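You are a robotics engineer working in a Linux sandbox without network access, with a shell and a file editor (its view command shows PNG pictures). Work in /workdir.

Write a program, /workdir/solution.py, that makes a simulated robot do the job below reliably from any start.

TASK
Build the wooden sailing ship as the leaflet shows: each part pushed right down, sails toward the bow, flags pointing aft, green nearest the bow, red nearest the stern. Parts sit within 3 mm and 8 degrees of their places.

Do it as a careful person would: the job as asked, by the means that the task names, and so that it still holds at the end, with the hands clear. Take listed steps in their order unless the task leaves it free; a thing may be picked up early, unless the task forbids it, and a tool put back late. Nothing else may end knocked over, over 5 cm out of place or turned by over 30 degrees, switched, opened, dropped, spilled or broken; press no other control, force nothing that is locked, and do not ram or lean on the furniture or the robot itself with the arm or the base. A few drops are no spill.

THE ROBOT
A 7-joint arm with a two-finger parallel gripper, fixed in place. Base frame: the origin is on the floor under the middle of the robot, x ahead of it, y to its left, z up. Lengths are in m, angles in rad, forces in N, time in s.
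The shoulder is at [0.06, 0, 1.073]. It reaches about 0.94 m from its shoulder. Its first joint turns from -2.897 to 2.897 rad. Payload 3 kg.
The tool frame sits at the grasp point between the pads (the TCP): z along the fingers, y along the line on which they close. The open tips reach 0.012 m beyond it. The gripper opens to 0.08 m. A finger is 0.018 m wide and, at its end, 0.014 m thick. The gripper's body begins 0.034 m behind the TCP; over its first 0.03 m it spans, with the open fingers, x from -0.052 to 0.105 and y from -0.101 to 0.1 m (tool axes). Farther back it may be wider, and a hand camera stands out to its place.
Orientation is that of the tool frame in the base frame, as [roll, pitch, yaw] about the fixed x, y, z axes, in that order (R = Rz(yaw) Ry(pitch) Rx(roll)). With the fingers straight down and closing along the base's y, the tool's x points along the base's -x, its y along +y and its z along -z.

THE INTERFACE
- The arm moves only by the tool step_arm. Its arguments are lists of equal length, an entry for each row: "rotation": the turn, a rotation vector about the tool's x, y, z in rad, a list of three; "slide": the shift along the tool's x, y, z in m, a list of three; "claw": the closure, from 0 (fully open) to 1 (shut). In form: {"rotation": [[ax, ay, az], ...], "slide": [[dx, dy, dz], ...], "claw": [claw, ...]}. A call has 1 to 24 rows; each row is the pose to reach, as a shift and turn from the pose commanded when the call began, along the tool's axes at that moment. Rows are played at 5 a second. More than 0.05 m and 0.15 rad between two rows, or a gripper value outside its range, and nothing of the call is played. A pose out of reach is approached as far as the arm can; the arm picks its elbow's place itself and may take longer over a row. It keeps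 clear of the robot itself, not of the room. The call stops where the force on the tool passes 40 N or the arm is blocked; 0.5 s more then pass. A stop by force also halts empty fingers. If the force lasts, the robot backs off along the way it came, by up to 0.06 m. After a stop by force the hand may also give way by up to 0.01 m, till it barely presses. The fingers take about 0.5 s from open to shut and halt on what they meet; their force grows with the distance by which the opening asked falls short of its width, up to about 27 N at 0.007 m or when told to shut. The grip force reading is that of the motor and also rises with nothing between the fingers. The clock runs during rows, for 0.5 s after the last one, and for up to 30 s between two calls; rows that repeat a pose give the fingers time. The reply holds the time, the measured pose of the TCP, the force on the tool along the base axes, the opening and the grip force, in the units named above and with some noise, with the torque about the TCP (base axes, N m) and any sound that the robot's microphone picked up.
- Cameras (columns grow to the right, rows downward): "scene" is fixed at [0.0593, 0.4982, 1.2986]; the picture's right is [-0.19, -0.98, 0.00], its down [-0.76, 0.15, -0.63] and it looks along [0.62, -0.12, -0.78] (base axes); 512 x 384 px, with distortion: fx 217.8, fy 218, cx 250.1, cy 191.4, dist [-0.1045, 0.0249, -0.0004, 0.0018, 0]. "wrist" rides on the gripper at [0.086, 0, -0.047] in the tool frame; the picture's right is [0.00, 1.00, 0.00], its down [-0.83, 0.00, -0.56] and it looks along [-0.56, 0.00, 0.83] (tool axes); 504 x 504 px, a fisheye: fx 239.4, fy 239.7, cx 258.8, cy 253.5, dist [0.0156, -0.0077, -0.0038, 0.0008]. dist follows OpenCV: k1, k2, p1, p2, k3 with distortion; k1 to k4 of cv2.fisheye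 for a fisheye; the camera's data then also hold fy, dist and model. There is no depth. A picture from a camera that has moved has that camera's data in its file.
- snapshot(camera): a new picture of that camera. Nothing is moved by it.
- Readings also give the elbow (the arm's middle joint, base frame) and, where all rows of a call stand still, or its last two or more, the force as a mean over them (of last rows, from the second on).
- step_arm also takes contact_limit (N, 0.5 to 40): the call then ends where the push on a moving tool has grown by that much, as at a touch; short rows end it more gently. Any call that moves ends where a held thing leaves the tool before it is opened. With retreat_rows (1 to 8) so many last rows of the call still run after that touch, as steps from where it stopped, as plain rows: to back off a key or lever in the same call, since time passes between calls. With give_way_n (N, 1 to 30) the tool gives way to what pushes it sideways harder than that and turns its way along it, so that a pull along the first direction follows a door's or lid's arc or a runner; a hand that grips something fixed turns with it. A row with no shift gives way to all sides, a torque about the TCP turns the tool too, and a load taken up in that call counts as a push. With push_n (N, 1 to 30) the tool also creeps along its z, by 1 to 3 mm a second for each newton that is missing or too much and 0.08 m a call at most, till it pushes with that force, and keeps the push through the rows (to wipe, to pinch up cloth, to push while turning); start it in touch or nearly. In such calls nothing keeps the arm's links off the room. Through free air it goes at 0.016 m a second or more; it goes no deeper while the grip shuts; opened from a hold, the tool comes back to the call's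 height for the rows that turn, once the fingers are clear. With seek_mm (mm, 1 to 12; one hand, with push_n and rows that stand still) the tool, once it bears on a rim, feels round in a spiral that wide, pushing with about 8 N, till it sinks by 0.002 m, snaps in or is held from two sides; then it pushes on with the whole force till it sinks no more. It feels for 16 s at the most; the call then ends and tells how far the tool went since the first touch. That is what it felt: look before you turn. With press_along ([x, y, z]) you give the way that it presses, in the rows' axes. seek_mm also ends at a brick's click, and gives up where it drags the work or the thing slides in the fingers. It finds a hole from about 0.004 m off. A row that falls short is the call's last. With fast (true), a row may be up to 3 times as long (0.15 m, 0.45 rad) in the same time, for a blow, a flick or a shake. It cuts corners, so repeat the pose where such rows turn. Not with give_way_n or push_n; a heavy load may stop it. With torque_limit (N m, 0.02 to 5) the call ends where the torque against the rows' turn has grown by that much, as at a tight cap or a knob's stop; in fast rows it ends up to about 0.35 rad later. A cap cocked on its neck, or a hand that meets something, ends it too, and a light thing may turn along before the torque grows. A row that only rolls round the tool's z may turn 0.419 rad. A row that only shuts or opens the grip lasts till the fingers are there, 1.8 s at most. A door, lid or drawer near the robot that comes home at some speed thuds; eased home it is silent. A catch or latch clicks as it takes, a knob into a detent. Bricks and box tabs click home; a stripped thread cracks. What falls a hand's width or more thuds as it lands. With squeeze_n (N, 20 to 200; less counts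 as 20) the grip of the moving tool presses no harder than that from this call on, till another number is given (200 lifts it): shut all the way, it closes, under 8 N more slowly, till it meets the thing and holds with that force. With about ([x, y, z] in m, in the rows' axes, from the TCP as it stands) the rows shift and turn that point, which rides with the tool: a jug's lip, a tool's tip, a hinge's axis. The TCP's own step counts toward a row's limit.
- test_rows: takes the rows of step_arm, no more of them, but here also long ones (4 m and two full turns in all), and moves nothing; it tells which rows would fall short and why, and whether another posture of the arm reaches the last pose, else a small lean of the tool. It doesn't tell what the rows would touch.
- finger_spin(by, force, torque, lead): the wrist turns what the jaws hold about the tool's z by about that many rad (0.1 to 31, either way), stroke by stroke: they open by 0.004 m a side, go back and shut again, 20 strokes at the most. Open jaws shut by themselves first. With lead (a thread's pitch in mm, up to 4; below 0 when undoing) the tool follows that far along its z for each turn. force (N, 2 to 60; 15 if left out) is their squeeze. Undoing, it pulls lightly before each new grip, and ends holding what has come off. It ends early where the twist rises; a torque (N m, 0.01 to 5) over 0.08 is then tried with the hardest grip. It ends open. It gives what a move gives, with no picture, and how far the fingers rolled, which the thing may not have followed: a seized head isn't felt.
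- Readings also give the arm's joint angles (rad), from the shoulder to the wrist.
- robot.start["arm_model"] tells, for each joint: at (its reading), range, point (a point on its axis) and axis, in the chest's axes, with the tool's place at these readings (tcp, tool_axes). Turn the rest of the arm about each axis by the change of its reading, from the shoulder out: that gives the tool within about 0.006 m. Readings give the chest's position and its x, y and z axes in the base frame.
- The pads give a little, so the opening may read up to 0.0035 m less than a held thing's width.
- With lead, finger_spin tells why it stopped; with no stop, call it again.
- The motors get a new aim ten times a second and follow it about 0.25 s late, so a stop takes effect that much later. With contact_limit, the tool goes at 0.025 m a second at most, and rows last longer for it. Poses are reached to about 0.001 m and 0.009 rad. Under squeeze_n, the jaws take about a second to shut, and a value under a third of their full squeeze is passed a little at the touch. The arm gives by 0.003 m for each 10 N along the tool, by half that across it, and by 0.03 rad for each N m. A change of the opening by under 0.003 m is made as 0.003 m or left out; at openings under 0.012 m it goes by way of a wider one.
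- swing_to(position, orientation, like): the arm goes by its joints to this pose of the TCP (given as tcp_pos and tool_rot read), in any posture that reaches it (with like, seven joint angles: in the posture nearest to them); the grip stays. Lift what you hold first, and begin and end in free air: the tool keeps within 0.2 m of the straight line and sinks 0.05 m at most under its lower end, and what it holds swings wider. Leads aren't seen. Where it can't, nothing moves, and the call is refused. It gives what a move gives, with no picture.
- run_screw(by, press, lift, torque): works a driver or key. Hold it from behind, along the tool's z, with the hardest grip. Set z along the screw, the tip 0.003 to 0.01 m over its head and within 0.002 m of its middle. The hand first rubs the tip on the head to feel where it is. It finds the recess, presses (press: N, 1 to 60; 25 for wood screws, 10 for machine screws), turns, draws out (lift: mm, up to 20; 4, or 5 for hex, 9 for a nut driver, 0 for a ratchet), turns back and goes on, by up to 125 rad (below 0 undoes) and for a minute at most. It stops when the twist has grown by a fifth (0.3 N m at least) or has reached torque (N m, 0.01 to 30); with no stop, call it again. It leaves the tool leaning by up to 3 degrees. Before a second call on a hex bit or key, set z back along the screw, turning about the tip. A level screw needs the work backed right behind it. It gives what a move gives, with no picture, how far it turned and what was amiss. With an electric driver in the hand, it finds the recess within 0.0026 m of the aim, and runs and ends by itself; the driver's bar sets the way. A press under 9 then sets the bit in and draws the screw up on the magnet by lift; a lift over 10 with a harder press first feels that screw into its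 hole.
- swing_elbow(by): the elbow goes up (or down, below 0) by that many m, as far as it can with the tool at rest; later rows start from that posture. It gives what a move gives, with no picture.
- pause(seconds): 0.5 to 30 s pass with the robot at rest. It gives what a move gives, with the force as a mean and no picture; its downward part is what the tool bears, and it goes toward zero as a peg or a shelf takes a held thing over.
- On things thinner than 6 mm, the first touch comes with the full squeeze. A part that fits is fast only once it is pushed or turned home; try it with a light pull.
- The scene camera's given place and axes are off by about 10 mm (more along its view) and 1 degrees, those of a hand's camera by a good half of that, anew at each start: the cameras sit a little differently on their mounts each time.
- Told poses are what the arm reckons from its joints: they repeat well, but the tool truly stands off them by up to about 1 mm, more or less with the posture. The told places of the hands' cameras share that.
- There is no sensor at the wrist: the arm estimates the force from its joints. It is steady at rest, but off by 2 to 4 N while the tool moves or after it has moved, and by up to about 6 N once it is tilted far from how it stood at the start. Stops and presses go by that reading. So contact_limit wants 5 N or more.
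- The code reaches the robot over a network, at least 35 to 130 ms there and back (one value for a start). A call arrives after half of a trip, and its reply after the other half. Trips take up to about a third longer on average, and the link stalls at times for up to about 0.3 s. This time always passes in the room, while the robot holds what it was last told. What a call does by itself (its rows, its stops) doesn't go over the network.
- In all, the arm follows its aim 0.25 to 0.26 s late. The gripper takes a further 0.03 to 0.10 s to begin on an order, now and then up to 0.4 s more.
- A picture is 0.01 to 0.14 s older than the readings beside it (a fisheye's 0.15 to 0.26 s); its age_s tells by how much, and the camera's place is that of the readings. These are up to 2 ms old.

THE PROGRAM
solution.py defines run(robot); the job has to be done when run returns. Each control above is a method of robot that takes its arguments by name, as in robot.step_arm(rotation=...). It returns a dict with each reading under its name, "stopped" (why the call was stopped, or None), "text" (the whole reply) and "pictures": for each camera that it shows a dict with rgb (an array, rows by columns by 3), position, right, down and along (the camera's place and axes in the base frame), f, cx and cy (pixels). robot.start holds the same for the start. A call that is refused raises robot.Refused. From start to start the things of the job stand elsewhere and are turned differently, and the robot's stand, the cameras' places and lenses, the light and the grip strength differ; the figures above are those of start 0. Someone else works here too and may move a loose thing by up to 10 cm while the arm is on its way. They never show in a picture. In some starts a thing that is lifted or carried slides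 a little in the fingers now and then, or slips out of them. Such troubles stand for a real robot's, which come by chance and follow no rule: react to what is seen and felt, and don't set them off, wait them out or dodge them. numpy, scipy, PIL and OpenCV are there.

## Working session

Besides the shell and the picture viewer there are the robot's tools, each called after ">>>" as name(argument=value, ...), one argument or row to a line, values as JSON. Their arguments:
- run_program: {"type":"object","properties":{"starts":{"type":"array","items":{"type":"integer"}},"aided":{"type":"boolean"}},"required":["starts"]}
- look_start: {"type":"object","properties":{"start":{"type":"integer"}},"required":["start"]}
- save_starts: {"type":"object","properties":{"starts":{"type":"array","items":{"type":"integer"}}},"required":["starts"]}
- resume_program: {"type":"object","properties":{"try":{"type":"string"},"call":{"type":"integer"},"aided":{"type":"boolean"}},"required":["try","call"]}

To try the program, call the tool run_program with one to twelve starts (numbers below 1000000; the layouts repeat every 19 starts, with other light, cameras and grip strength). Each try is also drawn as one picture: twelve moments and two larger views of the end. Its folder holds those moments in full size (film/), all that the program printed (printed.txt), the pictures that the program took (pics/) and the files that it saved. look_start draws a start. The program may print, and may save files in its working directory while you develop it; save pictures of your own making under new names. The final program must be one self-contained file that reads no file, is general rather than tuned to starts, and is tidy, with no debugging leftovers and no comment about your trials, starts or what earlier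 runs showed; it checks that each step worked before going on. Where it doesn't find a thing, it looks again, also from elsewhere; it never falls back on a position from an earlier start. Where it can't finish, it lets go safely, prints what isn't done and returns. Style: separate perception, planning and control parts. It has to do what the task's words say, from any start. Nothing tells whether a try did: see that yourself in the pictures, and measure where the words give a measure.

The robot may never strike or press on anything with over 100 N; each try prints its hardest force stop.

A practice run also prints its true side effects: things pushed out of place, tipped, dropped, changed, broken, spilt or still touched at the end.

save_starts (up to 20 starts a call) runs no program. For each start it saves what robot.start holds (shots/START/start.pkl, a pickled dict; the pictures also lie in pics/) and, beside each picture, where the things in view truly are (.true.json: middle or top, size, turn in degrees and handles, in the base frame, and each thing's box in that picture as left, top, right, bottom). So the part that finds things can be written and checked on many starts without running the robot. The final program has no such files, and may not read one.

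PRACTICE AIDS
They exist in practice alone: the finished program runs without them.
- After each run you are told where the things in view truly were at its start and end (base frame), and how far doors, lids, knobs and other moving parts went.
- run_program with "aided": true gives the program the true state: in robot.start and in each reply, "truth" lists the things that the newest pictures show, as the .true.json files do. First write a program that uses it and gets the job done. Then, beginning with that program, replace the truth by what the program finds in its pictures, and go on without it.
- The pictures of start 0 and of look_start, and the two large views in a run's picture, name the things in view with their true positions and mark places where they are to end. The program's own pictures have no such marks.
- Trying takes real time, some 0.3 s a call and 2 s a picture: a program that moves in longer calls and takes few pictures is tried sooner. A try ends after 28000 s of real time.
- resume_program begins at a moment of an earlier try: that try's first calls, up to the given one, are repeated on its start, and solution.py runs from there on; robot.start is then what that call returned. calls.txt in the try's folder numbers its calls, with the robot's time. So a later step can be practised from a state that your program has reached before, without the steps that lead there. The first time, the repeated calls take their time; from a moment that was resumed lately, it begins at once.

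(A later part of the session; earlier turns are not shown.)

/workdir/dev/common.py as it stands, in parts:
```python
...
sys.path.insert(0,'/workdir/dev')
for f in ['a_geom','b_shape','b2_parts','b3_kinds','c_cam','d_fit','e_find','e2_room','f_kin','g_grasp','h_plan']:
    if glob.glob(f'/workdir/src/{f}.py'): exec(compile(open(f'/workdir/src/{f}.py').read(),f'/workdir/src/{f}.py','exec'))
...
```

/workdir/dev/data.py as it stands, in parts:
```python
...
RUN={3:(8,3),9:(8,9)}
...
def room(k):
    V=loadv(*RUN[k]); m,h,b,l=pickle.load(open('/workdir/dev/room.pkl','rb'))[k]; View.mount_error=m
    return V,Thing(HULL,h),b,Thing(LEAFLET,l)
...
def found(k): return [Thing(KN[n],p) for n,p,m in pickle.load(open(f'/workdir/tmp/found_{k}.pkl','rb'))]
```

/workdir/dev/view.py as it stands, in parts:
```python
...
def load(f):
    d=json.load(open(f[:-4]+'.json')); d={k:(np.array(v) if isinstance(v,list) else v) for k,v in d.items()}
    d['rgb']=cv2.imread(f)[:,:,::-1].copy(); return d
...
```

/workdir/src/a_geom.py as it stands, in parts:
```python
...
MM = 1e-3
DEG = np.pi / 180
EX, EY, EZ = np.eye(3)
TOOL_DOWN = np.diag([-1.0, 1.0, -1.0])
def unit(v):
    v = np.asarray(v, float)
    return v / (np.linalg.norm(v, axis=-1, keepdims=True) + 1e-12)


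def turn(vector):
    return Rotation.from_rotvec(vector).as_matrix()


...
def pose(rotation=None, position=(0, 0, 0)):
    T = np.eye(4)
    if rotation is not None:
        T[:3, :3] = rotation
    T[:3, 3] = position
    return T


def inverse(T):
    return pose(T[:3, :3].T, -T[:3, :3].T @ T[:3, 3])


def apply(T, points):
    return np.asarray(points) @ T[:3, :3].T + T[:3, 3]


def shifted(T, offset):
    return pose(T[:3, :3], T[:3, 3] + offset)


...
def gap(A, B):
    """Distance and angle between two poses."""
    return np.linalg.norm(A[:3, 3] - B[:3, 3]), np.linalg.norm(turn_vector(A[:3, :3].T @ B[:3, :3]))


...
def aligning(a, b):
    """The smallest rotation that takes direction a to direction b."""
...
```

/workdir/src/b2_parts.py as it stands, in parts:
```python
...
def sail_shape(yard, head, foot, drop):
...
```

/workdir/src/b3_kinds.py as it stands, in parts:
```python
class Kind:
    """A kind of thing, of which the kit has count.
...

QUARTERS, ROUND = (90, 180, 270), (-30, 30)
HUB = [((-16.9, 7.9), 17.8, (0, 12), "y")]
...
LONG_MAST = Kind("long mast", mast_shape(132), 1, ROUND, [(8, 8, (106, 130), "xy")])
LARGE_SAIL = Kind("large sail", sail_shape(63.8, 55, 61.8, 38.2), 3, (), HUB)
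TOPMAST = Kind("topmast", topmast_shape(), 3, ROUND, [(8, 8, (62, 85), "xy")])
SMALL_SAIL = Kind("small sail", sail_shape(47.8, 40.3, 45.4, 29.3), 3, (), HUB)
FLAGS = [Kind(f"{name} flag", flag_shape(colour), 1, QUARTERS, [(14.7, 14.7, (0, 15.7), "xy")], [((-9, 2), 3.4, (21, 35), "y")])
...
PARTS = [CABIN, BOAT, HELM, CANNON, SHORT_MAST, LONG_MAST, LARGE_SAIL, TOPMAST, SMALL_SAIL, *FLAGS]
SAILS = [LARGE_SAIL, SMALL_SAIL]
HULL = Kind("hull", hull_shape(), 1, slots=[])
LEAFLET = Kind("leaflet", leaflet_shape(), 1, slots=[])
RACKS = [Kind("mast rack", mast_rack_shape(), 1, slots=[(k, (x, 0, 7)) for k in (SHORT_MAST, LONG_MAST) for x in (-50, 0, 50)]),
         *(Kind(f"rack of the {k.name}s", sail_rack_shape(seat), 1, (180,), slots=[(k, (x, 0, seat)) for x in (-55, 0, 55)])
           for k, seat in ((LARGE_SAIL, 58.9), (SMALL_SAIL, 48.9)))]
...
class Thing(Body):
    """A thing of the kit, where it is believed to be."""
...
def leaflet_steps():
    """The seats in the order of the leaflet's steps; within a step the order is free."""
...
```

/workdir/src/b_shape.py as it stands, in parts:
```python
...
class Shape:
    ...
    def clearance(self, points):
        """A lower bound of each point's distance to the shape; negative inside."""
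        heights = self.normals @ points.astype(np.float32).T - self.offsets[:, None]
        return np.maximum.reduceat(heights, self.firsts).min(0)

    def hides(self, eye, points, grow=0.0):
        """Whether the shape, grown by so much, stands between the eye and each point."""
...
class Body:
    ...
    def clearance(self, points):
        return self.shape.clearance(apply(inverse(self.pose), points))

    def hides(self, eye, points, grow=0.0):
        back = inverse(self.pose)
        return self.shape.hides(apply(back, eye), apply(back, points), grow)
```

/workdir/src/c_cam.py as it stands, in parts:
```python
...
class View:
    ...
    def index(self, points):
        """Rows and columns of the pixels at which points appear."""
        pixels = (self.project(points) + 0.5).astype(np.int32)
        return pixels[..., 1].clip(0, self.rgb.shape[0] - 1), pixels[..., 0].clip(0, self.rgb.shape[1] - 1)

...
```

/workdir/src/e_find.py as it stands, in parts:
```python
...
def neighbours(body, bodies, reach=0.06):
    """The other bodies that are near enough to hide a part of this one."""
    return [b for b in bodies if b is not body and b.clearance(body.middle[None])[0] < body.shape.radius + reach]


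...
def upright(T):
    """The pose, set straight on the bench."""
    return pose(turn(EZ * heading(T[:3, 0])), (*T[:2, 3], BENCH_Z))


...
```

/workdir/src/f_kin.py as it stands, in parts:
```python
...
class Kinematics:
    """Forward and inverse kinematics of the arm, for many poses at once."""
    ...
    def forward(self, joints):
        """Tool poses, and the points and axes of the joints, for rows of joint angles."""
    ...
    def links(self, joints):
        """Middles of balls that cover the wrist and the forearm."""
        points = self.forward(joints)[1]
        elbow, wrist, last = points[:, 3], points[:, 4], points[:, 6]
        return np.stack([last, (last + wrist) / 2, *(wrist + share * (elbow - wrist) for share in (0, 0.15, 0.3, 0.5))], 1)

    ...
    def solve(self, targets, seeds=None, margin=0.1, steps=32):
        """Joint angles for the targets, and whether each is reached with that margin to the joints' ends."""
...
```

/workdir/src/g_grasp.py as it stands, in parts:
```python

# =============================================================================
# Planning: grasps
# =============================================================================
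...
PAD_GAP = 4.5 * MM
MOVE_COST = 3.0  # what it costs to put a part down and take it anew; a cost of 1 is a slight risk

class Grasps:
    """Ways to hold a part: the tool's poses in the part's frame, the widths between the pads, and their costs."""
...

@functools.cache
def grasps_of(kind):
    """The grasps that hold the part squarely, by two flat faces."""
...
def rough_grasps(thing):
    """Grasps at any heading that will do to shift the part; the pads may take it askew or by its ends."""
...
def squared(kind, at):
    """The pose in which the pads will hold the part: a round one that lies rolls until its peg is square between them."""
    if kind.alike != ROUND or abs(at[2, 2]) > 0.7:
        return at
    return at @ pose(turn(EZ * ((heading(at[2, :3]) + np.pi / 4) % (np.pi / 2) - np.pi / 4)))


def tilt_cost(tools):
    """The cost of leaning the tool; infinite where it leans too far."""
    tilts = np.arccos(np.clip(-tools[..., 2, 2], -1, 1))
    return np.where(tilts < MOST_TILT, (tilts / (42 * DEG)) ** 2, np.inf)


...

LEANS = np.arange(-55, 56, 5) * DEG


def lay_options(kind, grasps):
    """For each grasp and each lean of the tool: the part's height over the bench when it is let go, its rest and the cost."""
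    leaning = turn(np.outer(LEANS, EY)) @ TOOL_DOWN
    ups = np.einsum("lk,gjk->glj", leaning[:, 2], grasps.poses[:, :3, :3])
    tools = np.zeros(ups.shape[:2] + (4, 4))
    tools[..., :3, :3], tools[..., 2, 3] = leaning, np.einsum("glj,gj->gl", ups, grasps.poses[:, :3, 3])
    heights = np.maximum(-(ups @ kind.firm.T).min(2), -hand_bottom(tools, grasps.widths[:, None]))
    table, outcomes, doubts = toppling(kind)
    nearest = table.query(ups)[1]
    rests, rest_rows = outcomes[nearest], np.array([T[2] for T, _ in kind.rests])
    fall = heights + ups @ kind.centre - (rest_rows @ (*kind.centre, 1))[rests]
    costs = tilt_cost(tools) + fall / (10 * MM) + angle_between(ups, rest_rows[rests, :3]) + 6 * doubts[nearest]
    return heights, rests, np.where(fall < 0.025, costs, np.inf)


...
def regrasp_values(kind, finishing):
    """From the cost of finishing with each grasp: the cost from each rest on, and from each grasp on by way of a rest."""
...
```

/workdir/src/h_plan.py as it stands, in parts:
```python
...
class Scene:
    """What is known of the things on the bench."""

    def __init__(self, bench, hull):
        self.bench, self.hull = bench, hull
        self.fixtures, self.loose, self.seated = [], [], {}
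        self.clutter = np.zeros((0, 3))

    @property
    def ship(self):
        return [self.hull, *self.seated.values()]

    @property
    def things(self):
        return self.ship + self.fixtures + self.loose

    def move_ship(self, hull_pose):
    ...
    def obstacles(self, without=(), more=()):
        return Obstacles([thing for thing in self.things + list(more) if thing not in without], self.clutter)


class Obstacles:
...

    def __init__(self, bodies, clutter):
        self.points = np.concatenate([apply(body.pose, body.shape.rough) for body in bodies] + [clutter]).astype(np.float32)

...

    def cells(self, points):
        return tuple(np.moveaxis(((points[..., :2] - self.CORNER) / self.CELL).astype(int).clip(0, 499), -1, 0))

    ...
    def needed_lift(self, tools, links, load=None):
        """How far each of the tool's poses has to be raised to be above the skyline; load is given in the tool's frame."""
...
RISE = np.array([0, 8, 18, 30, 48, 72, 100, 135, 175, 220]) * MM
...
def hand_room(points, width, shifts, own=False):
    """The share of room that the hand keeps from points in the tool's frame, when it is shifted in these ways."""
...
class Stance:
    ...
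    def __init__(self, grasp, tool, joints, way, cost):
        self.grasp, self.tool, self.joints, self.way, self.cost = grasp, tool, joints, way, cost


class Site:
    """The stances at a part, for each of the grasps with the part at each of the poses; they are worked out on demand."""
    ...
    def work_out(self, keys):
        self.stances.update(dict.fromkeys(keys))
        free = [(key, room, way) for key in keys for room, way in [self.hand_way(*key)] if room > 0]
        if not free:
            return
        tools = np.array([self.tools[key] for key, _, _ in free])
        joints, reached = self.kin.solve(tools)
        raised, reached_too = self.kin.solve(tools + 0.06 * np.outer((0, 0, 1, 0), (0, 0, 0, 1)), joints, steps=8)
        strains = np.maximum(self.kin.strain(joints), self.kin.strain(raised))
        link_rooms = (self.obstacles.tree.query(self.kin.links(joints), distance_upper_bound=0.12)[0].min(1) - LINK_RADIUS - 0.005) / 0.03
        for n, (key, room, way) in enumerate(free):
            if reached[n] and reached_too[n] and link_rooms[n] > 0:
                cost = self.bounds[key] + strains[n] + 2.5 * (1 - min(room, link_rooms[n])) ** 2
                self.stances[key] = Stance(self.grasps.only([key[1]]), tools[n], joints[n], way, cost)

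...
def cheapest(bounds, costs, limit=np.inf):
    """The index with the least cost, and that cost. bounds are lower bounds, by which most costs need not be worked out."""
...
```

View /workdir/start0/pics/000_scene.png

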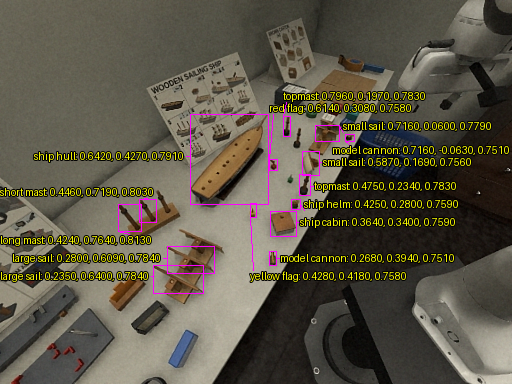

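```bash
cd /workdir && cat runs/010_start3/printed.txt | head -80; python - <<'E'
import pickle,numpy as np
d=pickle.load(open('runs/011_start19/views.pkl','rb'))
print([k for k in d['start']]); print({k:v for k,v in d['start']['pictures']['wrist'].items() if k!='rgb'})
print(np.round([v['joints'] for v in d['views']],2))
print(d['start']['arm_model']['range'])
E
```

```text
0.8994391569933896 [-1.  -0.5 -1.6][-0.3 -0.  -0.5]
SHORT 0.0072 0.047 None [ 0.372  0.548  0.278  2.264 -0.382  0.332  1.126]
SHORT 0.0069 0.047 None [ 0.36   0.492  0.309  2.257 -0.339  0.44   1.108]
cabin fit 0.80 0.74 0.78 open 0.057 0.057 41.8 [-4.4 -3.8 16.4] planned [ 0.4 -1.9  6.8][2.6 0.9 0.4] held [-0.2 -0.   6.6][2.4 0.4 0.4]
   hull 0.93 [-0.2 -0.4  0.1][ 0.   0.1 -0. ] held 0.80 [-0.1  0.   6.6][2.1 0.6 0.3]
    above [-0.5  0.3 12.7][-0.1 -0.  -0.2] [ 0.1 -1.1  0.2] None time_s: 42.8
    8N [-0.2  0.1 -0.3][-0.1 -0.  -0.2] [-1.   0.2  2.4] None time_s: 44.2
SHORT 0.0084 0.009 stopped in row 5: the force on the tool changed by as much as was asked; the commanded pose now lies on the row's line, as far along as the tool got [ 0.145  0.75   0.424  1.655 -0.346  0.845 -0.862]
    +12N [-0.2 -0.  -0.3][-0.1 -0.  -0.2] [-1.5  0.   2. ] stopped in row 5: the force on the tool changed by as much as was asked; the commanded pose now lies on the row's line, as far along as the tool got time_s: 45.9
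    push [-0.2  0.2 -0.3][-0.1 -0.1 -0.2] [-7.  -2.9 24.3] None time_s: 47.7
time_s: 47.7
tcp_pos: [0.6491, 0.3332, 0.8383]
tool_rot: [3.101, 0.009, -1.571]
force: [-7.0, -2.9, 24.3]
mean force: [-6.48, -2.73, 21.02]
moment: [-0.21, 0.13, 0.06]
gripper_width: 0.057
gripper_force: 42.3
joint angles: [0.147, 0.752, 0.422, 1.651, -0.347, 0.846, -0.864]
elbow: [0.323, 0.0729, 1.2521]
joints allow a turn about the tool's z of: [3.491, -3.142]
chest position: [-0.0005, -0.0003, 1.0731]
chest axes: [[1.0, 0.0, 0.0006], [0.0, 1.0, 0.0003], [-0.0006, -0.0003, 1.0]]
SHORT 0.0123 0.002 None [ 0.129  0.684  0.445  1.662 -0.318  0.902 -0.878]
    done 0.72 [-0.3 -0.3 -0.4][-0.   0.  -0.1] [647.4 179.2 740. ][ -0.1   0.2 -90.2]
SHORT 0.0316 0.02 stopped in row 1: the force on the tool passed its limit at 40 N (the readings are from after the stop); the commanded pose is now the measured one [ 0.276  0.682  0.368  1.881 -0.405  0.635 -0.518]
SHORT 0.0467 0.118 stopped in row 5: the force on the tool passed its limit at 47 N (the readings are from after the stop); the commanded pose is now the measured one [ 0.36   0.681  0.284  1.892 -0.499  0.557 -0.419]
boat fit 0.74 0.76 0.24 open 0.0 0.0 32.6 [-3.1 -0.9  5.8] planned [ 9.2  9.9 44.8][-6.4  0.4  0.5] held [ 9.2  8.6 44.2][-6.5 -0.   0.1]
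SHORT 0.0082 0.032 None [0.316 0.358 0.049 1.681 0.035 1.227 1.66 ]
SHORT 0.0077 0.031 None [0.325 0.36  0.01  1.676 0.058 1.241 1.888]
   hull 0.17 [-0.5 -0.9  2.3][ 0.   0.2 -0.1] held 0.06 [ 9.7 10.1 44.8][-6.2  0.1 -0.8]
    above [ 0.1  0.2 12.2][0.1 0.1 0.1] [ 0.1 -0.7  0.6] None time_s: 78.1
    8N [-0.1  0.3 -1. ][0.1 0.1 0.1] [-0.4 -1.1  1.7] None time_s: 79.5
    +12N [-0.3  0.4 -9.1][0.1 0.1 0.1] [0.1 0.4 1.2] None time_s: 81.0
SHORT 0.032 0.009 None [0.351 0.59  0.002 1.866 0.058 0.784 1.897]
    push [  0.   -2.1 -40.2][0.3 0.1 0.1] [-1.7 -2.3  8. ] None time_s: 82.8
    done 0.09 [0.7 1.2 1.8][-0.1  0.2  0.8] [645.3 182.4 743.7][  0.2   0.4 -90.6]
helm fit 0.82 0.81 0.65 open 0.0154 0.0154 42.2 [ 1.7 -1.2  3.8] planned [-0.8 -2.  -0.9][-0.1 -0.5 -0.3] held [-1.5 -1.1 -1.8][ 0.4 -2.  -0.5]
   hull 0.28 [ 1.2 -1.6 -1. ][ 0.   0.2 -1.2] held 0.86 [-0.8 -0.8 -2.2][ 0.3 -1.7 -0.6]
    above [ 0.  -0.1 12.8][0.1 0.1 0.1] [ 0.  -0.4  0.9] None time_s: 114.1
    8N [ 0.5 -0.5 -0.6][0.  0.1 0.2] [-3.1 -0.4  2.7] None time_s: 115.4
SHORT 0.0035 0.001 stopped in row 5: the force on the tool changed by as much as was asked; the commanded pose now lies on the row's line, as far along as the tool got [ 0.269  0.668  0.258  1.707 -0.18   0.81   0.639]
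    +12N [-0.  -0.2 -1.8][0.1 0.1 0.1] [-4.3  1.1  3. ] stopped in row 5: the force on the tool changed by as much as was asked; the commanded pose now lies on the row's line, as far along as the tool got time_s: 117.3
    push [-0.2 -0.7 -2.6][ 0.4 -0.4  0.1] [-12.2  -3.7  24.2] None time_s: 119.1
SHORT 0.012 0.008 None [ 0.264  0.604  0.267  1.705 -0.161  0.873  0.63 ]
    done 0.38 [-0.4 -0.4  0.3][0.  1.3 2.4] [643.5 180.6 741.5][  0.4   0.5 -92.2]
SHORT 0.0169 0.081 None [-0.14   0.531  0.367  2.347 -0.614  0.264 -1.567]
SHORT 0.0024 0.004 stopped in row 1: the force on the tool passed its limit at 50 N (the readings are from after the stop); the commanded pose is now the measured one [-0.143  0.52   0.372  2.353 -0.613  0.267 -1.573]
cannon fit 0.74 0.69 0.16 open 0.0 0.0 32.7 [-7.7 -2.  20.4] planned [-0.7  4.2 16.3][-4.5 -0.8  0.3] held [-0.4  3.6 16.7][-4.7 -0.5  0.5]
   hull 0.27 [-5.2 -0.9 -1.4][-0.1  0.2 -0.5] held 0.02 [-0.2  2.8 17.1][-4.5 -0.4  0.4]
    above [ 0.3  0.6 12.4][ 0.  -0.4  0.1] [ 0.4 -1.3  0.6] None time_s: 152.7
    8N [-0.3  0.1 -0.5][ 0.  -0.3  0.2] [0.2 0.1 1.5] None time_s: 154.1
    +12N [ 0.3  0.3 -8.9][ 0.  -0.3  0.2] [-0.1 -1.3  0.8] None time_s: 155.7
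    push [ 0.2  0.5 -9.4][0.  0.1 0.4] [-8.2 -1.4 23.9] None time_s: 157.5
SHORT 0.0106 0.0 None [-0.335  0.454  0.586  2.101 -0.463  0.735  0.597]
    done 0.19 [-0.6  0.3  1.9][ 1.2 -0.1 -2.3] [642.8 188.  740.4][  0.3   0.6 -93.4]
mast fit 0.71 0.62 0.77 open 0.0074 0.0074 42.1 [-0.4 -0.2  3.6] planned [ 0.3  0.6 -1.5][-0.2 -0.3 -3.7] held [ 2.5  0.1 -2.6][ 0.  -1.4 -3. ]
   hull 0.13 [-4.5 -2.5 -0.2][-0.  -0.   0.4] held 0.79 [ 3.   0.2 -3.1][ 0.2 -1.4 -2.7]
    above [ 0.5  0.4 17.4][ 0.3 -0.3 -0.1] [0.9 0.6 1.8] None time_s: 186.4
SHORT 0.0175 0.01 stopped in row 2: the force on the tool changed by as much as was asked; the commanded pose now lies on the row's line, as far along as the tool got [-0.597  0.464  0.794  2.059 -0.48   0.813 -0.983]
    8N [ 0.4  0.6 15.9][ 0.3 -0.3 -0.1] [-0.3  0.8  1.5] stopped in row 2: the force on the tool changed by as much as was asked; the commanded pose now lies on the row's line, as far along as the tool got time_s: 187.5
SHORT 0.0082 0.0 stopped in row 5: the force on the tool changed by as much as was asked; the commanded pose now lies on the row's line, as far along as the tool got [-0.593  0.466  0.791  2.056 -0.482  0.815 -0.983]
    +12N [ 0.1  1.5 16. ][ 0.3 -0.3 -0.1] [-0.1  0.5  1. ] stopped in row 5: the force on the tool changed by as much as was asked; the commanded pose now lies on the row's line, as far along as the tool got time_s: 189.2
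    push [-0.   2.3 15.6][ 0.4 -0.4 -0.1] [-1.8 -0.8 23.1] None time_s: 191.0
SHORT 0.0112 0.01 None [-0.635  0.391  0.841  2.046 -0.394  0.878 -1.04 ]
    done 0.18 [ 1.1 -0.  -1.4][-0.5 -0.8  0. ] [640.2 193.4 738.8][  0.2   0.6 -93.6]
sail fit 0.89 0.83 0.28 open 0.0176 0.0175 42.4 [ 0.8 -0.9  2.1] planned [-0.5 -1.  -1.1][-0.2  0.2  0.1] held [-0.1 -1.3 -1. ][-0.4 -2.8 -0.6]
   hull 0.20 [-2.6 -5.2 -0.1][-0.  -0.   0.8] held 0.37 [ 0.1 -1.4 -0.5][ 2.1 -4.   0.7]
    above [-0.   0.1 29.7][ 0.1 -0.1  0.4] [ 0.1 -0.2  0.9] None time_s: 217.5
    8N [-0.2  0.  -1. ][ 0.1 -0.1  0.4] [-0.3  0.3  1.2] None time_s: 219.7
    +12N [-0.5  0.3 -8.8][ 0.1 -0.1  0.4] [0.7 0.  1.7] None time_s: 221.2
SHORT 0.0147 0.017 None [-0.445  0.522  0.651  2.051 -0.543  0.782 -0.983]
    push [ -1.3   0.4 -23.4][ 0.8 -0.5  0.4] [-4.5  2.5 21.8] None time_s: 223.1
SHORT 0.0107 0.013 None [-0.487  0.442  0.7    2.047 -0.459  0.857 -1.047]
    done 0.08 [-0.4  0.4  1. ][-0.7  0.   3.1] [638.  197.7 738.1][  0.2   0.6 -93.8]
topmast fit 0.80 0.80 0.74 open 0.0074 0.0074 41.9 [-0.6 -0.4  1.8] planned [ 0.1 -1.2  0.7][0.3 0.4 0.8] held [0.2 0.2 0.6][0.2 0.2 0.7]
   hull 0.37 [ 1.2  4.6 -1.6][ 0.   0.  -1.7] held 0.82 [0.4 0.2 0.4][ 0.3 -0.   0.3]
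    above [ 0.1 -0.5 18.1][-0.3 -0.  -0.2] [ 0.3 -1.1  2.4] None time_s: 247.1
    8N [ 0.3  0.  -0.6][-0.3 -0.  -0.2] [ 0.  -0.3  1. ] None time_s: 248.7
    +12N [ 0.5  0.2 -9.1][-0.3 -0.  -0.2] [-0.1 -1.4  1.3] None time_s: 250.3
['stopped', 'text', 'time_s', 'tcp_pos', 'tool_rot', 'force', 'moment', 'gripper_width', 'gripper_force', 'joint angles', 'elbow', 'chest position', 'chest axes', 'truth', 'pictures', 'arm_model']
{'position': array([0.4024, 0.0402, 1.1224]), 'right': array([ 0.e+00,  1.e+00, -3.e-04]), 'down': array([8.276e-01, 1.000e-04, 5.614e-01]), 'along': array([ 5.614e-01, -3.000e-04, -8.276e-01]), 'f': 239.4, 'cx': 258.8, 'cy': 253.5, 'fy': 239.7, 'dist': array([ 0.0156, -0.0077, -0.0038,  0.0008]), 'model': 'fisheye', 'age_s': 0.21}
[[ 0.05 -0.21 -0.04  2.28 -0.    1.28  0.  ]
 [ 0.42 -0.18  0.34  2.23  0.07  1.28  0.03]
 [ 0.77 -0.07  0.73  2.1   0.07  1.3   0.07]
 [ 0.92  0.35  0.63  2.1  -0.29  0.78  0.7 ]
 [ 0.66  0.06  0.61  2.44 -0.05  0.65  0.32]
 [ 0.49 -0.1   0.42  2.61  0.08  0.62  0.05]
 [ 0.29 -0.06  0.22  2.57  0.02  0.62 -0.12]
 [ 0.13  0.13  0.06  2.34 -0.01  0.68 -0.34]
 [-0.02  0.39 -0.01  1.94  0.01  0.81 -0.57]
 [-0.15  0.76 -0.04  1.32  0.03  1.06 -0.73]
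 [ 0.02  0.88 -0.05  1.   -0.05  1.42 -0.54]
 [ 0.14  0.78 -0.02  1.17 -0.06  1.36 -0.39]
 [ 0.29  0.47  0.04  1.68 -0.06  1.17 -0.18]
 [ 0.44  0.32  0.15  1.92 -0.06  1.08 -0.02]
 [ 0.61  0.3   0.28  1.96 -0.08  1.07  0.14]
 [ 0.85  0.41  0.34  1.79 -0.1   1.13  0.28]
 [ 1.09  0.67  0.39  1.4  -0.18  1.27  0.45]
 [ 1.12  1.    0.32  0.8  -0.21  1.54  0.34]
 [ 0.94  0.99  0.28  0.81 -0.19  1.53  0.24]
 [ 0.7   0.8   0.24  1.14 -0.16  1.39  0.14]
 [ 0.52  0.83  0.18  1.09 -0.14  1.41  0.  ]
 [ 0.36  1.    0.12  0.78 -0.12  1.54 -0.13]
 [ 0.2   0.97  0.08  0.84 -0.12  1.51 -0.26]
 [ 0.08  0.92  0.06  0.92 -0.12  1.46 -0.4 ]
 [ 0.64  0.66  0.04  1.48  0.16  1.03  1.37]
 [ 0.5   1.04  0.15  0.78  0.05  1.6   0.59]
 [ 0.51  0.6   0.23  1.6  -0.16  0.96  0.01]
 [ 0.69  0.9   0.27  1.06 -0.42  1.48 -0.59]
 [ 0.38  0.7   0.41  1.48 -0.49  1.04 -1.4 ]
 [ 0.23  0.76  0.58  1.46 -0.51  1.02 -2.2 ]
 [ 0.21  0.89  0.7   1.29 -0.57  1.18 -2.98]]
[[-2.86234, 2.86234], [-1.72788, 1.72788], [-2.86234, 2.86234], [0.10472, 3.03687], [-2.86234, 2.86234], [-0.57596, 3.12414], [-3.64774, 2.07694]]
```

```bash
cd /workdir && python - <<'E'
s=open('src/h_plan.py').read()
i=s.index('# =============================================================================\n# Planning: moves')
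s=s[:i].rstrip()+'\n'
s=s.replace('''    def __init__(self, bench, hull):
        self.bench, self.hull = bench, hull
        self.fixtures, self.loose, self.seated = [], [], {}
        self.clutter = np.zeros((0, 3))

    @property
    def ship(self):
        return [self.hull, *self.seated.values()]

    @property
    def things(self):
        return self.ship + self.fixtures + self.loose
''','''    def __init__(self):
        self.bench = self.hull = None
        self.fixtures, self.loose, self.seated = [], [], {}
        self.clutter = np.zeros((0, 3))
        self.failures = []  # poses of the tool in which something went wrong

    @property
    def ship(self):
        return [self.hull, *self.seated.values()] if self.hull else []

    @property
    def things(self):
        return self.ship + self.fixtures + self.loose

    def add(self, things):
        for thing in things:
            (self.loose if thing.kind in PARTS else self.fixtures).append(thing)
            self.clutter = self.clutter[thing.clearance(self.clutter) > 12 * MM]

    def remove(self, thing):
        (self.loose if thing.kind in PARTS else self.fixtures).remove(thing)

    def lacking(self):
        return collections.Counter({kind: kind.count for kind in RACKS + PARTS}) - collections.Counter(t.kind for t in self.things)
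''')
s=s.replace("if thing not in without], self.clutter)","if thing not in without], self.clutter, self.failures)")
s=s.replace('''    def __init__(self, bodies, clutter):
''','''    def __init__(self, bodies, clutter, failures):
        self.failures = failures
''')
s=s.replace('''    def cells(self, points):''','''    def mistrust(self, tool):
        """A cost for poses like those in which something went wrong."""
        return sum(2.0 for other in self.failures for apart, angle in [gap(tool, other)] if apart < 15 * MM and angle < 20 * DEG)

    def cells(self, points):''')
s=s.replace("cost = self.bounds[key] + strains[n] + 2.5 * (1 - min(room, link_rooms[n])) ** 2","cost = self.bounds[key] + strains[n] + 2.5 * (1 - min(room, link_rooms[n])) ** 2 + self.obstacles.mistrust(tools[n])")
s=s.replace('''        self.grasp, self.tool, self.joints, self.way, self.cost = grasp, tool, joints, way, cost
''','''        self.grasp, self.tool, self.joints, self.way, self.cost = grasp, tool, joints, way, cost
        self.width, self.part = grasp.widths[0], tool @ inverse(grasp.poses[0])
''')
s+='''

def best_pick(site, onward=0.0, then=None, limit=np.inf):
    """The best stance to take a part in, and the whole cost with what follows: a cost for each grasp, or a site."""
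    def costs(picks, limit):
        values = given[picks] + site.costs(picks).min(0)
        if then is not None:
            hopeful = values + following[picks] < limit
            values[hopeful] += then.costs(picks[hopeful]).min(0)
            values[~hopeful] = np.inf
        return values

    given, following = site.grasps.costs + onward, 0 if then is None else then.bounds.min(0)
    k, cost = cheapest(given + site.bounds.min(0) + following, costs, limit)
    return (None, np.inf) if k is None else (site.stance(k), cost)


def route(kin, obstacles, start, posture, goal, load=None):
    """Poses that lead over everything, from straight above start to goal, itself raised over the skyline; or None."""
    ends, joints = np.array([start, goal]), np.array([posture, kin.solve([goal])[0][0]])
    ends[:, 2, 3] += obstacles.needed_lift(ends, kin.links(joints), load)
    joints, reached = kin.solve(ends, joints, margin=0.05, steps=10)
    if not reached[1]:
        return None
    joints = np.linspace(*joints, 50)
    tools = kin.forward(joints)[0]
    tools[[0, -1]] = ends
    for _ in range(2):
        heights = tools[:, 2, 3] + obstacles.needed_lift(tools, kin.links(joints), load)
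        for _ in range(1500):
            heights[1:-1] = np.maximum(heights[1:-1], (heights[:-2] + heights[2:]) / 2)
        tools[:, 2, 3] = heights
        joints, reached = kin.solve(tools, joints, margin=0.05, steps=6)
        reached[[0, -1]] = True
        tools[~reached] = kin.forward(joints)[0][~reached]
    return tools
'''
open('src/h_plan.py','w').write(s)

s=open('src/b3_kinds.py').read()
s=s.replace('''LARGE_SAIL = Kind("large sail", sail_shape(63.8, 55, 61.8, 38.2), 3, (), HUB)''','''LARGE_SAIL = Kind("large sail", sail_shape(63.8, 55, 61.8, 38.2), 3, (), HUB, yard_ends(55, 63.8))''')
s=s.replace('''SMALL_SAIL = Kind("small sail", sail_shape(47.8, 40.3, 45.4, 29.3), 3, (), HUB)''','''SMALL_SAIL = Kind("small sail", sail_shape(47.8, 40.3, 45.4, 29.3), 3, (), HUB, yard_ends(40.3, 47.8))''')
s=s.replace('''QUARTERS, ROUND =''','''def yard_ends(head, yard):
    return [((8, 14), sorted((side * head, side * yard)), (4, 10), "xz") for side in (-1, 1)]


QUARTERS, ROUND =''')
open('src/b3_kinds.py','w').write(s)
E
cat > src/i_moves.py <<'E'


# =============================================================================
# Planning: moves
# =============================================================================

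# The part to take and how. With a seat, it is meant for that seat; direct tells whether it gets there in this grasp.
Move = collections.namedtuple("Move", "cost thing stance seat direct")
NO_MOVE = Move(np.inf, None, None, None, False)


def ramp(value, good, bad):
    """A cost that is 0 up to the good value and 1 at the bad one."""
    return np.maximum((value - good) / (bad - good), 0) ** 2


class Planner:
    def __init__(self, kin, scene):
        self.kin, self.scene = kin, scene

    def seat_poses(self, seat):
        """The poses that the part may have in the seat; it stands as the part below it does."""
        if seat.base not in self.scene.seated:
            return [self.scene.hull.pose @ T for T in seat.poses]
        base = self.scene.seated[seat.base].pose
        base = max((base @ pose(turn(EZ * angle * DEG)) for angle in (0, *QUARTERS)), key=lambda T: T[:3, 0] @ self.scene.hull.pose[:3, 0])
        return [base @ shifted(T, -seat.base.place) for T in seat.poses]

    def as_seated(self, seats):
        return [Thing(seat.kind, self.seat_poses(seat)[0]) for seat in seats if seat not in self.scene.seated]

    def seat_site(self, seat, grasps, without=()):
        return Site(self.kin, seat.kind, self.seat_poses(seat), grasps, self.scene.obstacles(without))

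    def pick_site(self, thing, without=(), more=(), grasps=None):
        obstacles = self.scene.obstacles([thing, *without], more)
        if grasps is not None:
            return Site(self.kin, thing.kind, [thing.pose], grasps, obstacles)
        return Site(self.kin, thing.kind, [squared(thing.kind, thing.pose)], grasps_of(thing.kind), obstacles)

    def finishing(self, kind, site=None):
        """For each grasp, the cost of putting the part into the seat at the site; with no site, of holding it upright."""
        return tilt_cost(grasps_of(kind).poses) if site is None else site.costs(range(len(site.grasps))).min(0)

    def covering(self, thing):
        """The loose parts that lie over this one."""
        def lies_over(other):
            points = apply(other.pose, other.shape.rough)
            points = points[thing.clearance(points) > 1.5 * MM]
            return thing.hides(thing.middle - 5 * EZ, points).sum() > 2

        return [other for other in neighbours(thing, self.scene.loose, 0.0) if lies_over(other)]

    def in_the_way(self, move):
        """The loose parts that hinder the hand in the move."""
        tool, others = move.stance.tool, [other for other in self.scene.loose if other is not move.thing]
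        shifts = np.outer(RISE, tool[2, :3])
        shifts = np.r_[shifts, shifts + move.stance.way @ tool[:3, :3]]
        rooms = [hand_room(apply(inverse(tool) @ other.pose, other.shape.rough), move.stance.width, shifts) for other in others]
        return [others[k] for k in np.argsort(rooms) if rooms[k] < 0.5]

    def best_move(self, pairs, without=(), more=(), limit=np.inf):
        """The cheapest way to begin with one of the pairs of a part and its seat; with no seat, the part is put aside."""
        def weigh(thing, seat, site, onward, then=None):
            nonlocal best
            stance, cost = best_pick(site, onward + delays[seat], then, best.cost)
            if stance:
                best = Move(cost, thing, stance, seat, then is not None)

        best = NO_MOVE._replace(cost=limit)
        sites = {thing: self.pick_site(thing, without, more) for thing in dict(pairs)}
        kinds = {seat: thing.kind for thing, seat in pairs}
        delays = {seat: 0.4 * k for k, seat in enumerate(kinds)}
        targets = {seat: seat and self.seat_site(seat, grasps_of(kind), sites) for seat, kind in kinds.items()}
        values = functools.cache(lambda seat: regrasp_values(kinds[seat], self.finishing(kinds[seat], targets[seat])))
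        for thing, seat in pairs:
            if seat:
                weigh(thing, seat, sites[thing], 0.0, targets[seat])
        for thing, seat in pairs:
            if best.cost > MOVE_COST + 1 + delays[seat]:
                weigh(thing, seat, sites[thing], values(seat)[1])
        for thing, seat in pairs:
            if best.cost > MOVE_COST + 3 + delays[seat]:
                grasps, rests, costs = makeshifts(thing)
                weigh(thing, seat, self.pick_site(thing, without, more, grasps), (costs + values(seat)[0][rests]).min(1) + MOVE_COST)
        return best if best.thing else NO_MOVE

    def next_move(self, pairs, depth=2):
        """The best move for one of the pairs, or one that puts aside a part which is in the way."""
        best = self.best_move([(thing, seat) for thing, seat in pairs if not self.covering(thing)])
        for thing, seat in dict(pairs[::-1]).items():
            if depth and best.cost > 2 * MOVE_COST + 1:
                free = self.best_move([(thing, seat)], self.scene.loose, limit=best.cost - MOVE_COST)
                blockers = list(dict.fromkeys(self.covering(thing) + self.in_the_way(free))) if free.thing else []
                for blocker in blockers[:2]:
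                    first = self.next_move([(blocker, None)], depth - 1)
                    cost = free.cost + first.cost + MOVE_COST * (len(blockers) - 1)
                    best = min(best, first._replace(cost=cost), key=lambda move: move.cost)
        return best

    def precaution(self, seats):
        """A move that puts aside a part which would be hard to get at once these seats are filled."""
        coming = self.as_seated(seats)
        for thing in self.scene.loose:
            if any(np.linalg.norm((thing.middle - part.middle)[:2]) < 0.13 + part.shape.radius for part in coming):
                finishing = self.finishing(thing.kind)
                onward = np.minimum(finishing, regrasp_values(thing.kind, finishing)[1])
                later = best_pick(self.pick_site(thing, self.scene.loose, coming), onward)[1]
                if later > MOVE_COST + 1:
                    later = min(later, self.best_move([(thing, None)], self.scene.loose, coming, later).cost)
                    if self.best_move([(thing, None)], self.scene.loose, limit=later - 1.5).thing:
                        move = self.next_move([(thing, None)])
                        if move.thing:
                            return move
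        return NO_MOVE

    def free_spots(self, kind, obstacles, count):
        """Good places on the bench to lay a part, each with a cost."""
        along = apply(inverse(self.scene.bench), self.scene.hull.middle)[0]
        grid = np.mgrid[along - 0.45:along + 0.45:0.01, 0.05:0.4:0.01, 0:1].reshape(3, -1).T
        spots = apply(self.scene.bench, grid)
        low, tall = (ndimage.distance_transform_edt(obstacles.heights < BENCH_Z + height)[obstacles.cells(spots)] * obstacles.CELL
                     for height in (MM, 0.04))
        reach = np.linalg.norm((spots - self.kin.shoulder)[:, :2], axis=1)
        costs = (ramp(low - kind.shape.radius, 0.035, 0.012) + ramp(tall, 0.15, 0.06)
                 + ramp(grid[:, 1] - kind.shape.radius, 0.08, 0.03) + ramp(abs(reach - 0.53), 0, 0.25))
        costs[low < kind.shape.radius + 5 * MM] += 10
        chosen = []
        for _ in range(count):
            best = costs.argmin()
            chosen.append((spots[best], costs[best]))
            costs[np.linalg.norm(spots - spots[best], axis=1) < 0.06] = np.inf
        return chosen

    def lay_down(self, kind, grasp, seat=None):
        """The stance in which to lay the held part on the bench, and the pose to which it should come; it is meant for the seat."""
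        finishing = self.finishing(kind, seat and self.seat_site(seat, grasps_of(kind)))
        from_rest, by_rest = regrasp_values(kind, finishing)
        heights, rests, costs = (table[0] for table in lay_options(kind, grasp))
        totals = np.minimum(costs, 20) + np.minimum(from_rest[rests], 20) + tilt_cost(LEANING)
        coming = self.as_seated(itertools.chain(*leaflet_steps()) if seat is None else [])
        options = []
        for (spot, cost), lean in itertools.product(self.free_spots(kind, self.scene.obstacles(more=coming), 5), np.argsort(totals)[:3]):
            for yaw in np.arange(0, 360, 30) * DEG:
                R = turn(EZ * yaw) @ LEANING[lean, :3, :3] @ grasp.poses[0, :3, :3].T
                options.append((pose(R, (*(spot - R @ kind.centre)[:2], BENCH_Z + heights[lean] + 0.1 * MM)), lean, cost))
        site = Site(self.kin, kind, [at for at, _, _ in options], grasp, self.scene.obstacles())
        costs = site.costs([0])[:, 0] + [cost + totals[lean] - tilt_cost(LEANING[lean]) for _, lean, cost in options]
        best, least = (None, None), np.inf
        for k in np.argsort(costs)[:40]:
            if costs[k] < least - 0.3:
                at, lean, _ = options[k]
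                thing = Thing(kind, come_to_rest(kind, at, kind.rests[rests[lean]][0]))
                onward = best_pick(self.pick_site(thing, more=coming), np.minimum(finishing, by_rest), limit=from_rest[rests[lean]] + 4)[1]
                cost = costs[k] + np.clip(np.nan_to_num(onward - min(from_rest[rests[lean]], 20)), 0, 5)
                if cost < least:
                    best, least = (site.stances[k, 0], thing.pose), cost
        return best
E
python - <<'E'
s=open('/workdir/src/g_grasp.py').read()
s=s.replace('''LEANS = np.arange(-55, 56, 5) * DEG
''','''LEANING = np.array([pose(turn(EY * angle * DEG) @ TOOL_DOWN) for angle in range(-55, 56, 5)])
''')
s=s.replace("    leaning = turn(np.outer(LEANS, EY)) @ TOOL_DOWN\n","    leaning = LEANING[:, :3, :3]\n")
s=s.replace('''@functools.cache
def regrasp_tables(kind):''','''def come_to_rest(kind, at, rest):
    """The pose that a part takes when it topples from its pose into that rest."""
    R = aligning(at[:3, :3] @ rest[2, :3], EZ) @ at[:3, :3]
    return pose(R, (*(apply(at, kind.centre) - R @ kind.centre)[:2], BENCH_Z + rest[2, 3]))


def nudges(thing):
    """For a sail that stands on the back of its hub: poses of the shut fingers that have tipped it onto its foot."""
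    if thing.kind not in SAILS or thing.pose[2, 0] < 0.75:
        return Grasps([], [], [])
    foot = thing.shape.corners[:, 2].min()
    outward, spot = unit(-thing.pose[:3, 2] * (1, 1, 0)), apply(thing.pose, (CLOTH_X, 0, foot + 7 * MM))
    rows = []
    for yaw, lean in itertools.product(np.arange(0, 360, 15) * DEG, np.arange(-30, 31, 15) * DEG):
        R = turn(EZ * yaw) @ turn(EY * lean) @ TOOL_DOWN
        tips = FINGER_TIPS @ R.T
        first = tips[(tips @ (EZ + 0.3 * outward)).argmin()]
        place = spot - 10 * MM * EZ - outward * (first @ outward) - EZ * first[2]
        rows.append((inverse(thing.pose) @ pose(R, place), 0.0, 0.5 + (lean / (30 * DEG)) ** 2))
    return Grasps(*zip(*rows))


@functools.lru_cache(30)
def makeshifts_at(kind, place):
    thing = Thing(kind, np.frombuffer(place).reshape(4, 4))
    rough, tipping = rough_grasps(thing), nudges(thing)
    _, rests, costs = lay_options(kind, rough)
    tipped = np.argmax([T[2, :3] @ (1, 0, 1) for T, _ in kind.rests])
    return (Grasps(np.r_[rough.poses, tipping.poses], np.r_[rough.widths, tipping.widths], np.r_[rough.costs, tipping.costs]),
            np.r_[rests, np.full((len(tipping), len(LEANING)), tipped)], np.r_[costs, np.zeros((len(tipping), len(LEANING)))])


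def makeshifts(thing):
    """The rough grasps and the nudges for a part as it lies, with the rests that they lead to and the costs of that."""
    return makeshifts_at(thing.kind, thing.pose.tobytes())


@functools.cache
def regrasp_tables(kind):''')
s=s.replace('''MOVE_COST = 3.0''','''FINGER_TIPS = np.array(list(itertools.product((-9, 9), (-13.6, 13.6), (9.6,)))) * MM  # the corners of the shut fingers
MOVE_COST = 3.0''')
open('/workdir/src/g_grasp.py','w').write(s)
E
sed -i "s/'h_plan'\]/'h_plan','i_moves']/" dev/common.py
cat > dev/t_plan.py <<'E'
import sys; sys.path.insert(0,'/workdir/dev')
from data import *
def scene_of(k):
    m,h,b,l=pickle.load(open('/workdir/dev/room.pkl','rb'))[k]
    sc=Scene(); sc.bench=b; sc.hull=Thing(HULL,h); F=found(k)
    sc.clutter=pickle.load(open(f'/workdir/tmp/clutter_{k}.pkl','rb')); sc.add([Thing(LEAFLET,l)]+F)
    for f in sc.loose:
        if f.pose[2,2]>0.99 and abs(f.lowest-.74)<.004: f.pose=upright(f.pose)
    r,s=RUN[k]; st=pickle.load(open(f'/workdir/runs/{r:03d}_start{s}/views.pkl','rb'))['start']
    return sc,Planner(Kinematics(st),sc)
def desc(f):
    a,r=np.degrees(np.arctan2(-f.pose[2,0],f.pose[2,2])),np.degrees(np.arcsin(np.clip(f.pose[2,1],-1,1)))
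    return f.kind.name+('' if abs(a)+abs(r)<8 else ' a%d r%d'%(a,r))
def simulate(k):
    sc,P=scene_of(k); t=time.time(); out=[]; n=0
    for step in leaflet_steps():
        for it in range(14):
            seats=[s for s in step if s not in sc.seated]
            if not seats: break
            t1=time.time(); m=P.precaution(seats); tag='pre'
            if not m.thing: m=P.next_move([(f,s) for s in seats for f in sc.loose if f.kind is s.kind]); tag='aside'
            if not m.thing: out.append('FAIL '+seats[0].name+str([desc(f) for f in sc.loose if f.kind is seats[0].kind])); sc.loose=[f for f in sc.loose if f.kind is not seats[0].kind]; break
            f=m.thing; d=desc(f); n+=1
            if m.direct:
                sc.remove(f); sc.seated[m.seat]=Thing(f.kind,P.seat_poses(m.seat)[0])
                if m.cost>3.5: out.append('%s direct %.1f'%(d,m.cost))
            elif m.stance.width==0:
                f.pose=come_to_rest(f.kind,f.pose,max((T for T,_ in f.kind.rests),key=lambda T:T[2,:3]@(1,0,1))); out.append('nudge %s %.1f'%(d,m.cost))
            else:
                sc.remove(f); st,at=P.lay_down(f.kind,m.stance.grasp,m.seat)
                if st is None: out.append('NOLAY '+d); continue
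                f.pose=at; sc.add([f]); out.append('%s %s w%.0f->%s %.1f t%.0f'%('regrasp' if m.seat else tag,d,m.stance.width*1e3,desc(f)[len(f.kind.name):],m.cost,time.time()-t1))
        for s in step: sc.seated.setdefault(s,Thing(s.kind,P.seat_poses(s)[0]))
    print(k,'t%.0f'%(time.time()-t),n,'; '.join(out),flush=True)
if __name__=='__main__':
  for k in eval(sys.argv[1]): simulate(k)
E
export OMP_NUM_THREADS=1 OPENBLAS_NUM_THREADS=1; time python dev/t_plan.py "[3]"
```

```text
3 t96 25 aside large sail w18-> a-49 r0 11.8 t15; regrasp lifeboat w59-> 6.0 t8; regrasp cannon w41-> 6.2 t6; large sail a-49 r0 direct 3.6; regrasp large sail a-50 r0 w18-> a-49 r0 8.6 t9; topmast direct 4.1; regrasp small sail a-43 r0 w18-> a-42 r0 7.3 t7
real	1m38.026s
user	1m36.861s
sys	0m1.024s
```

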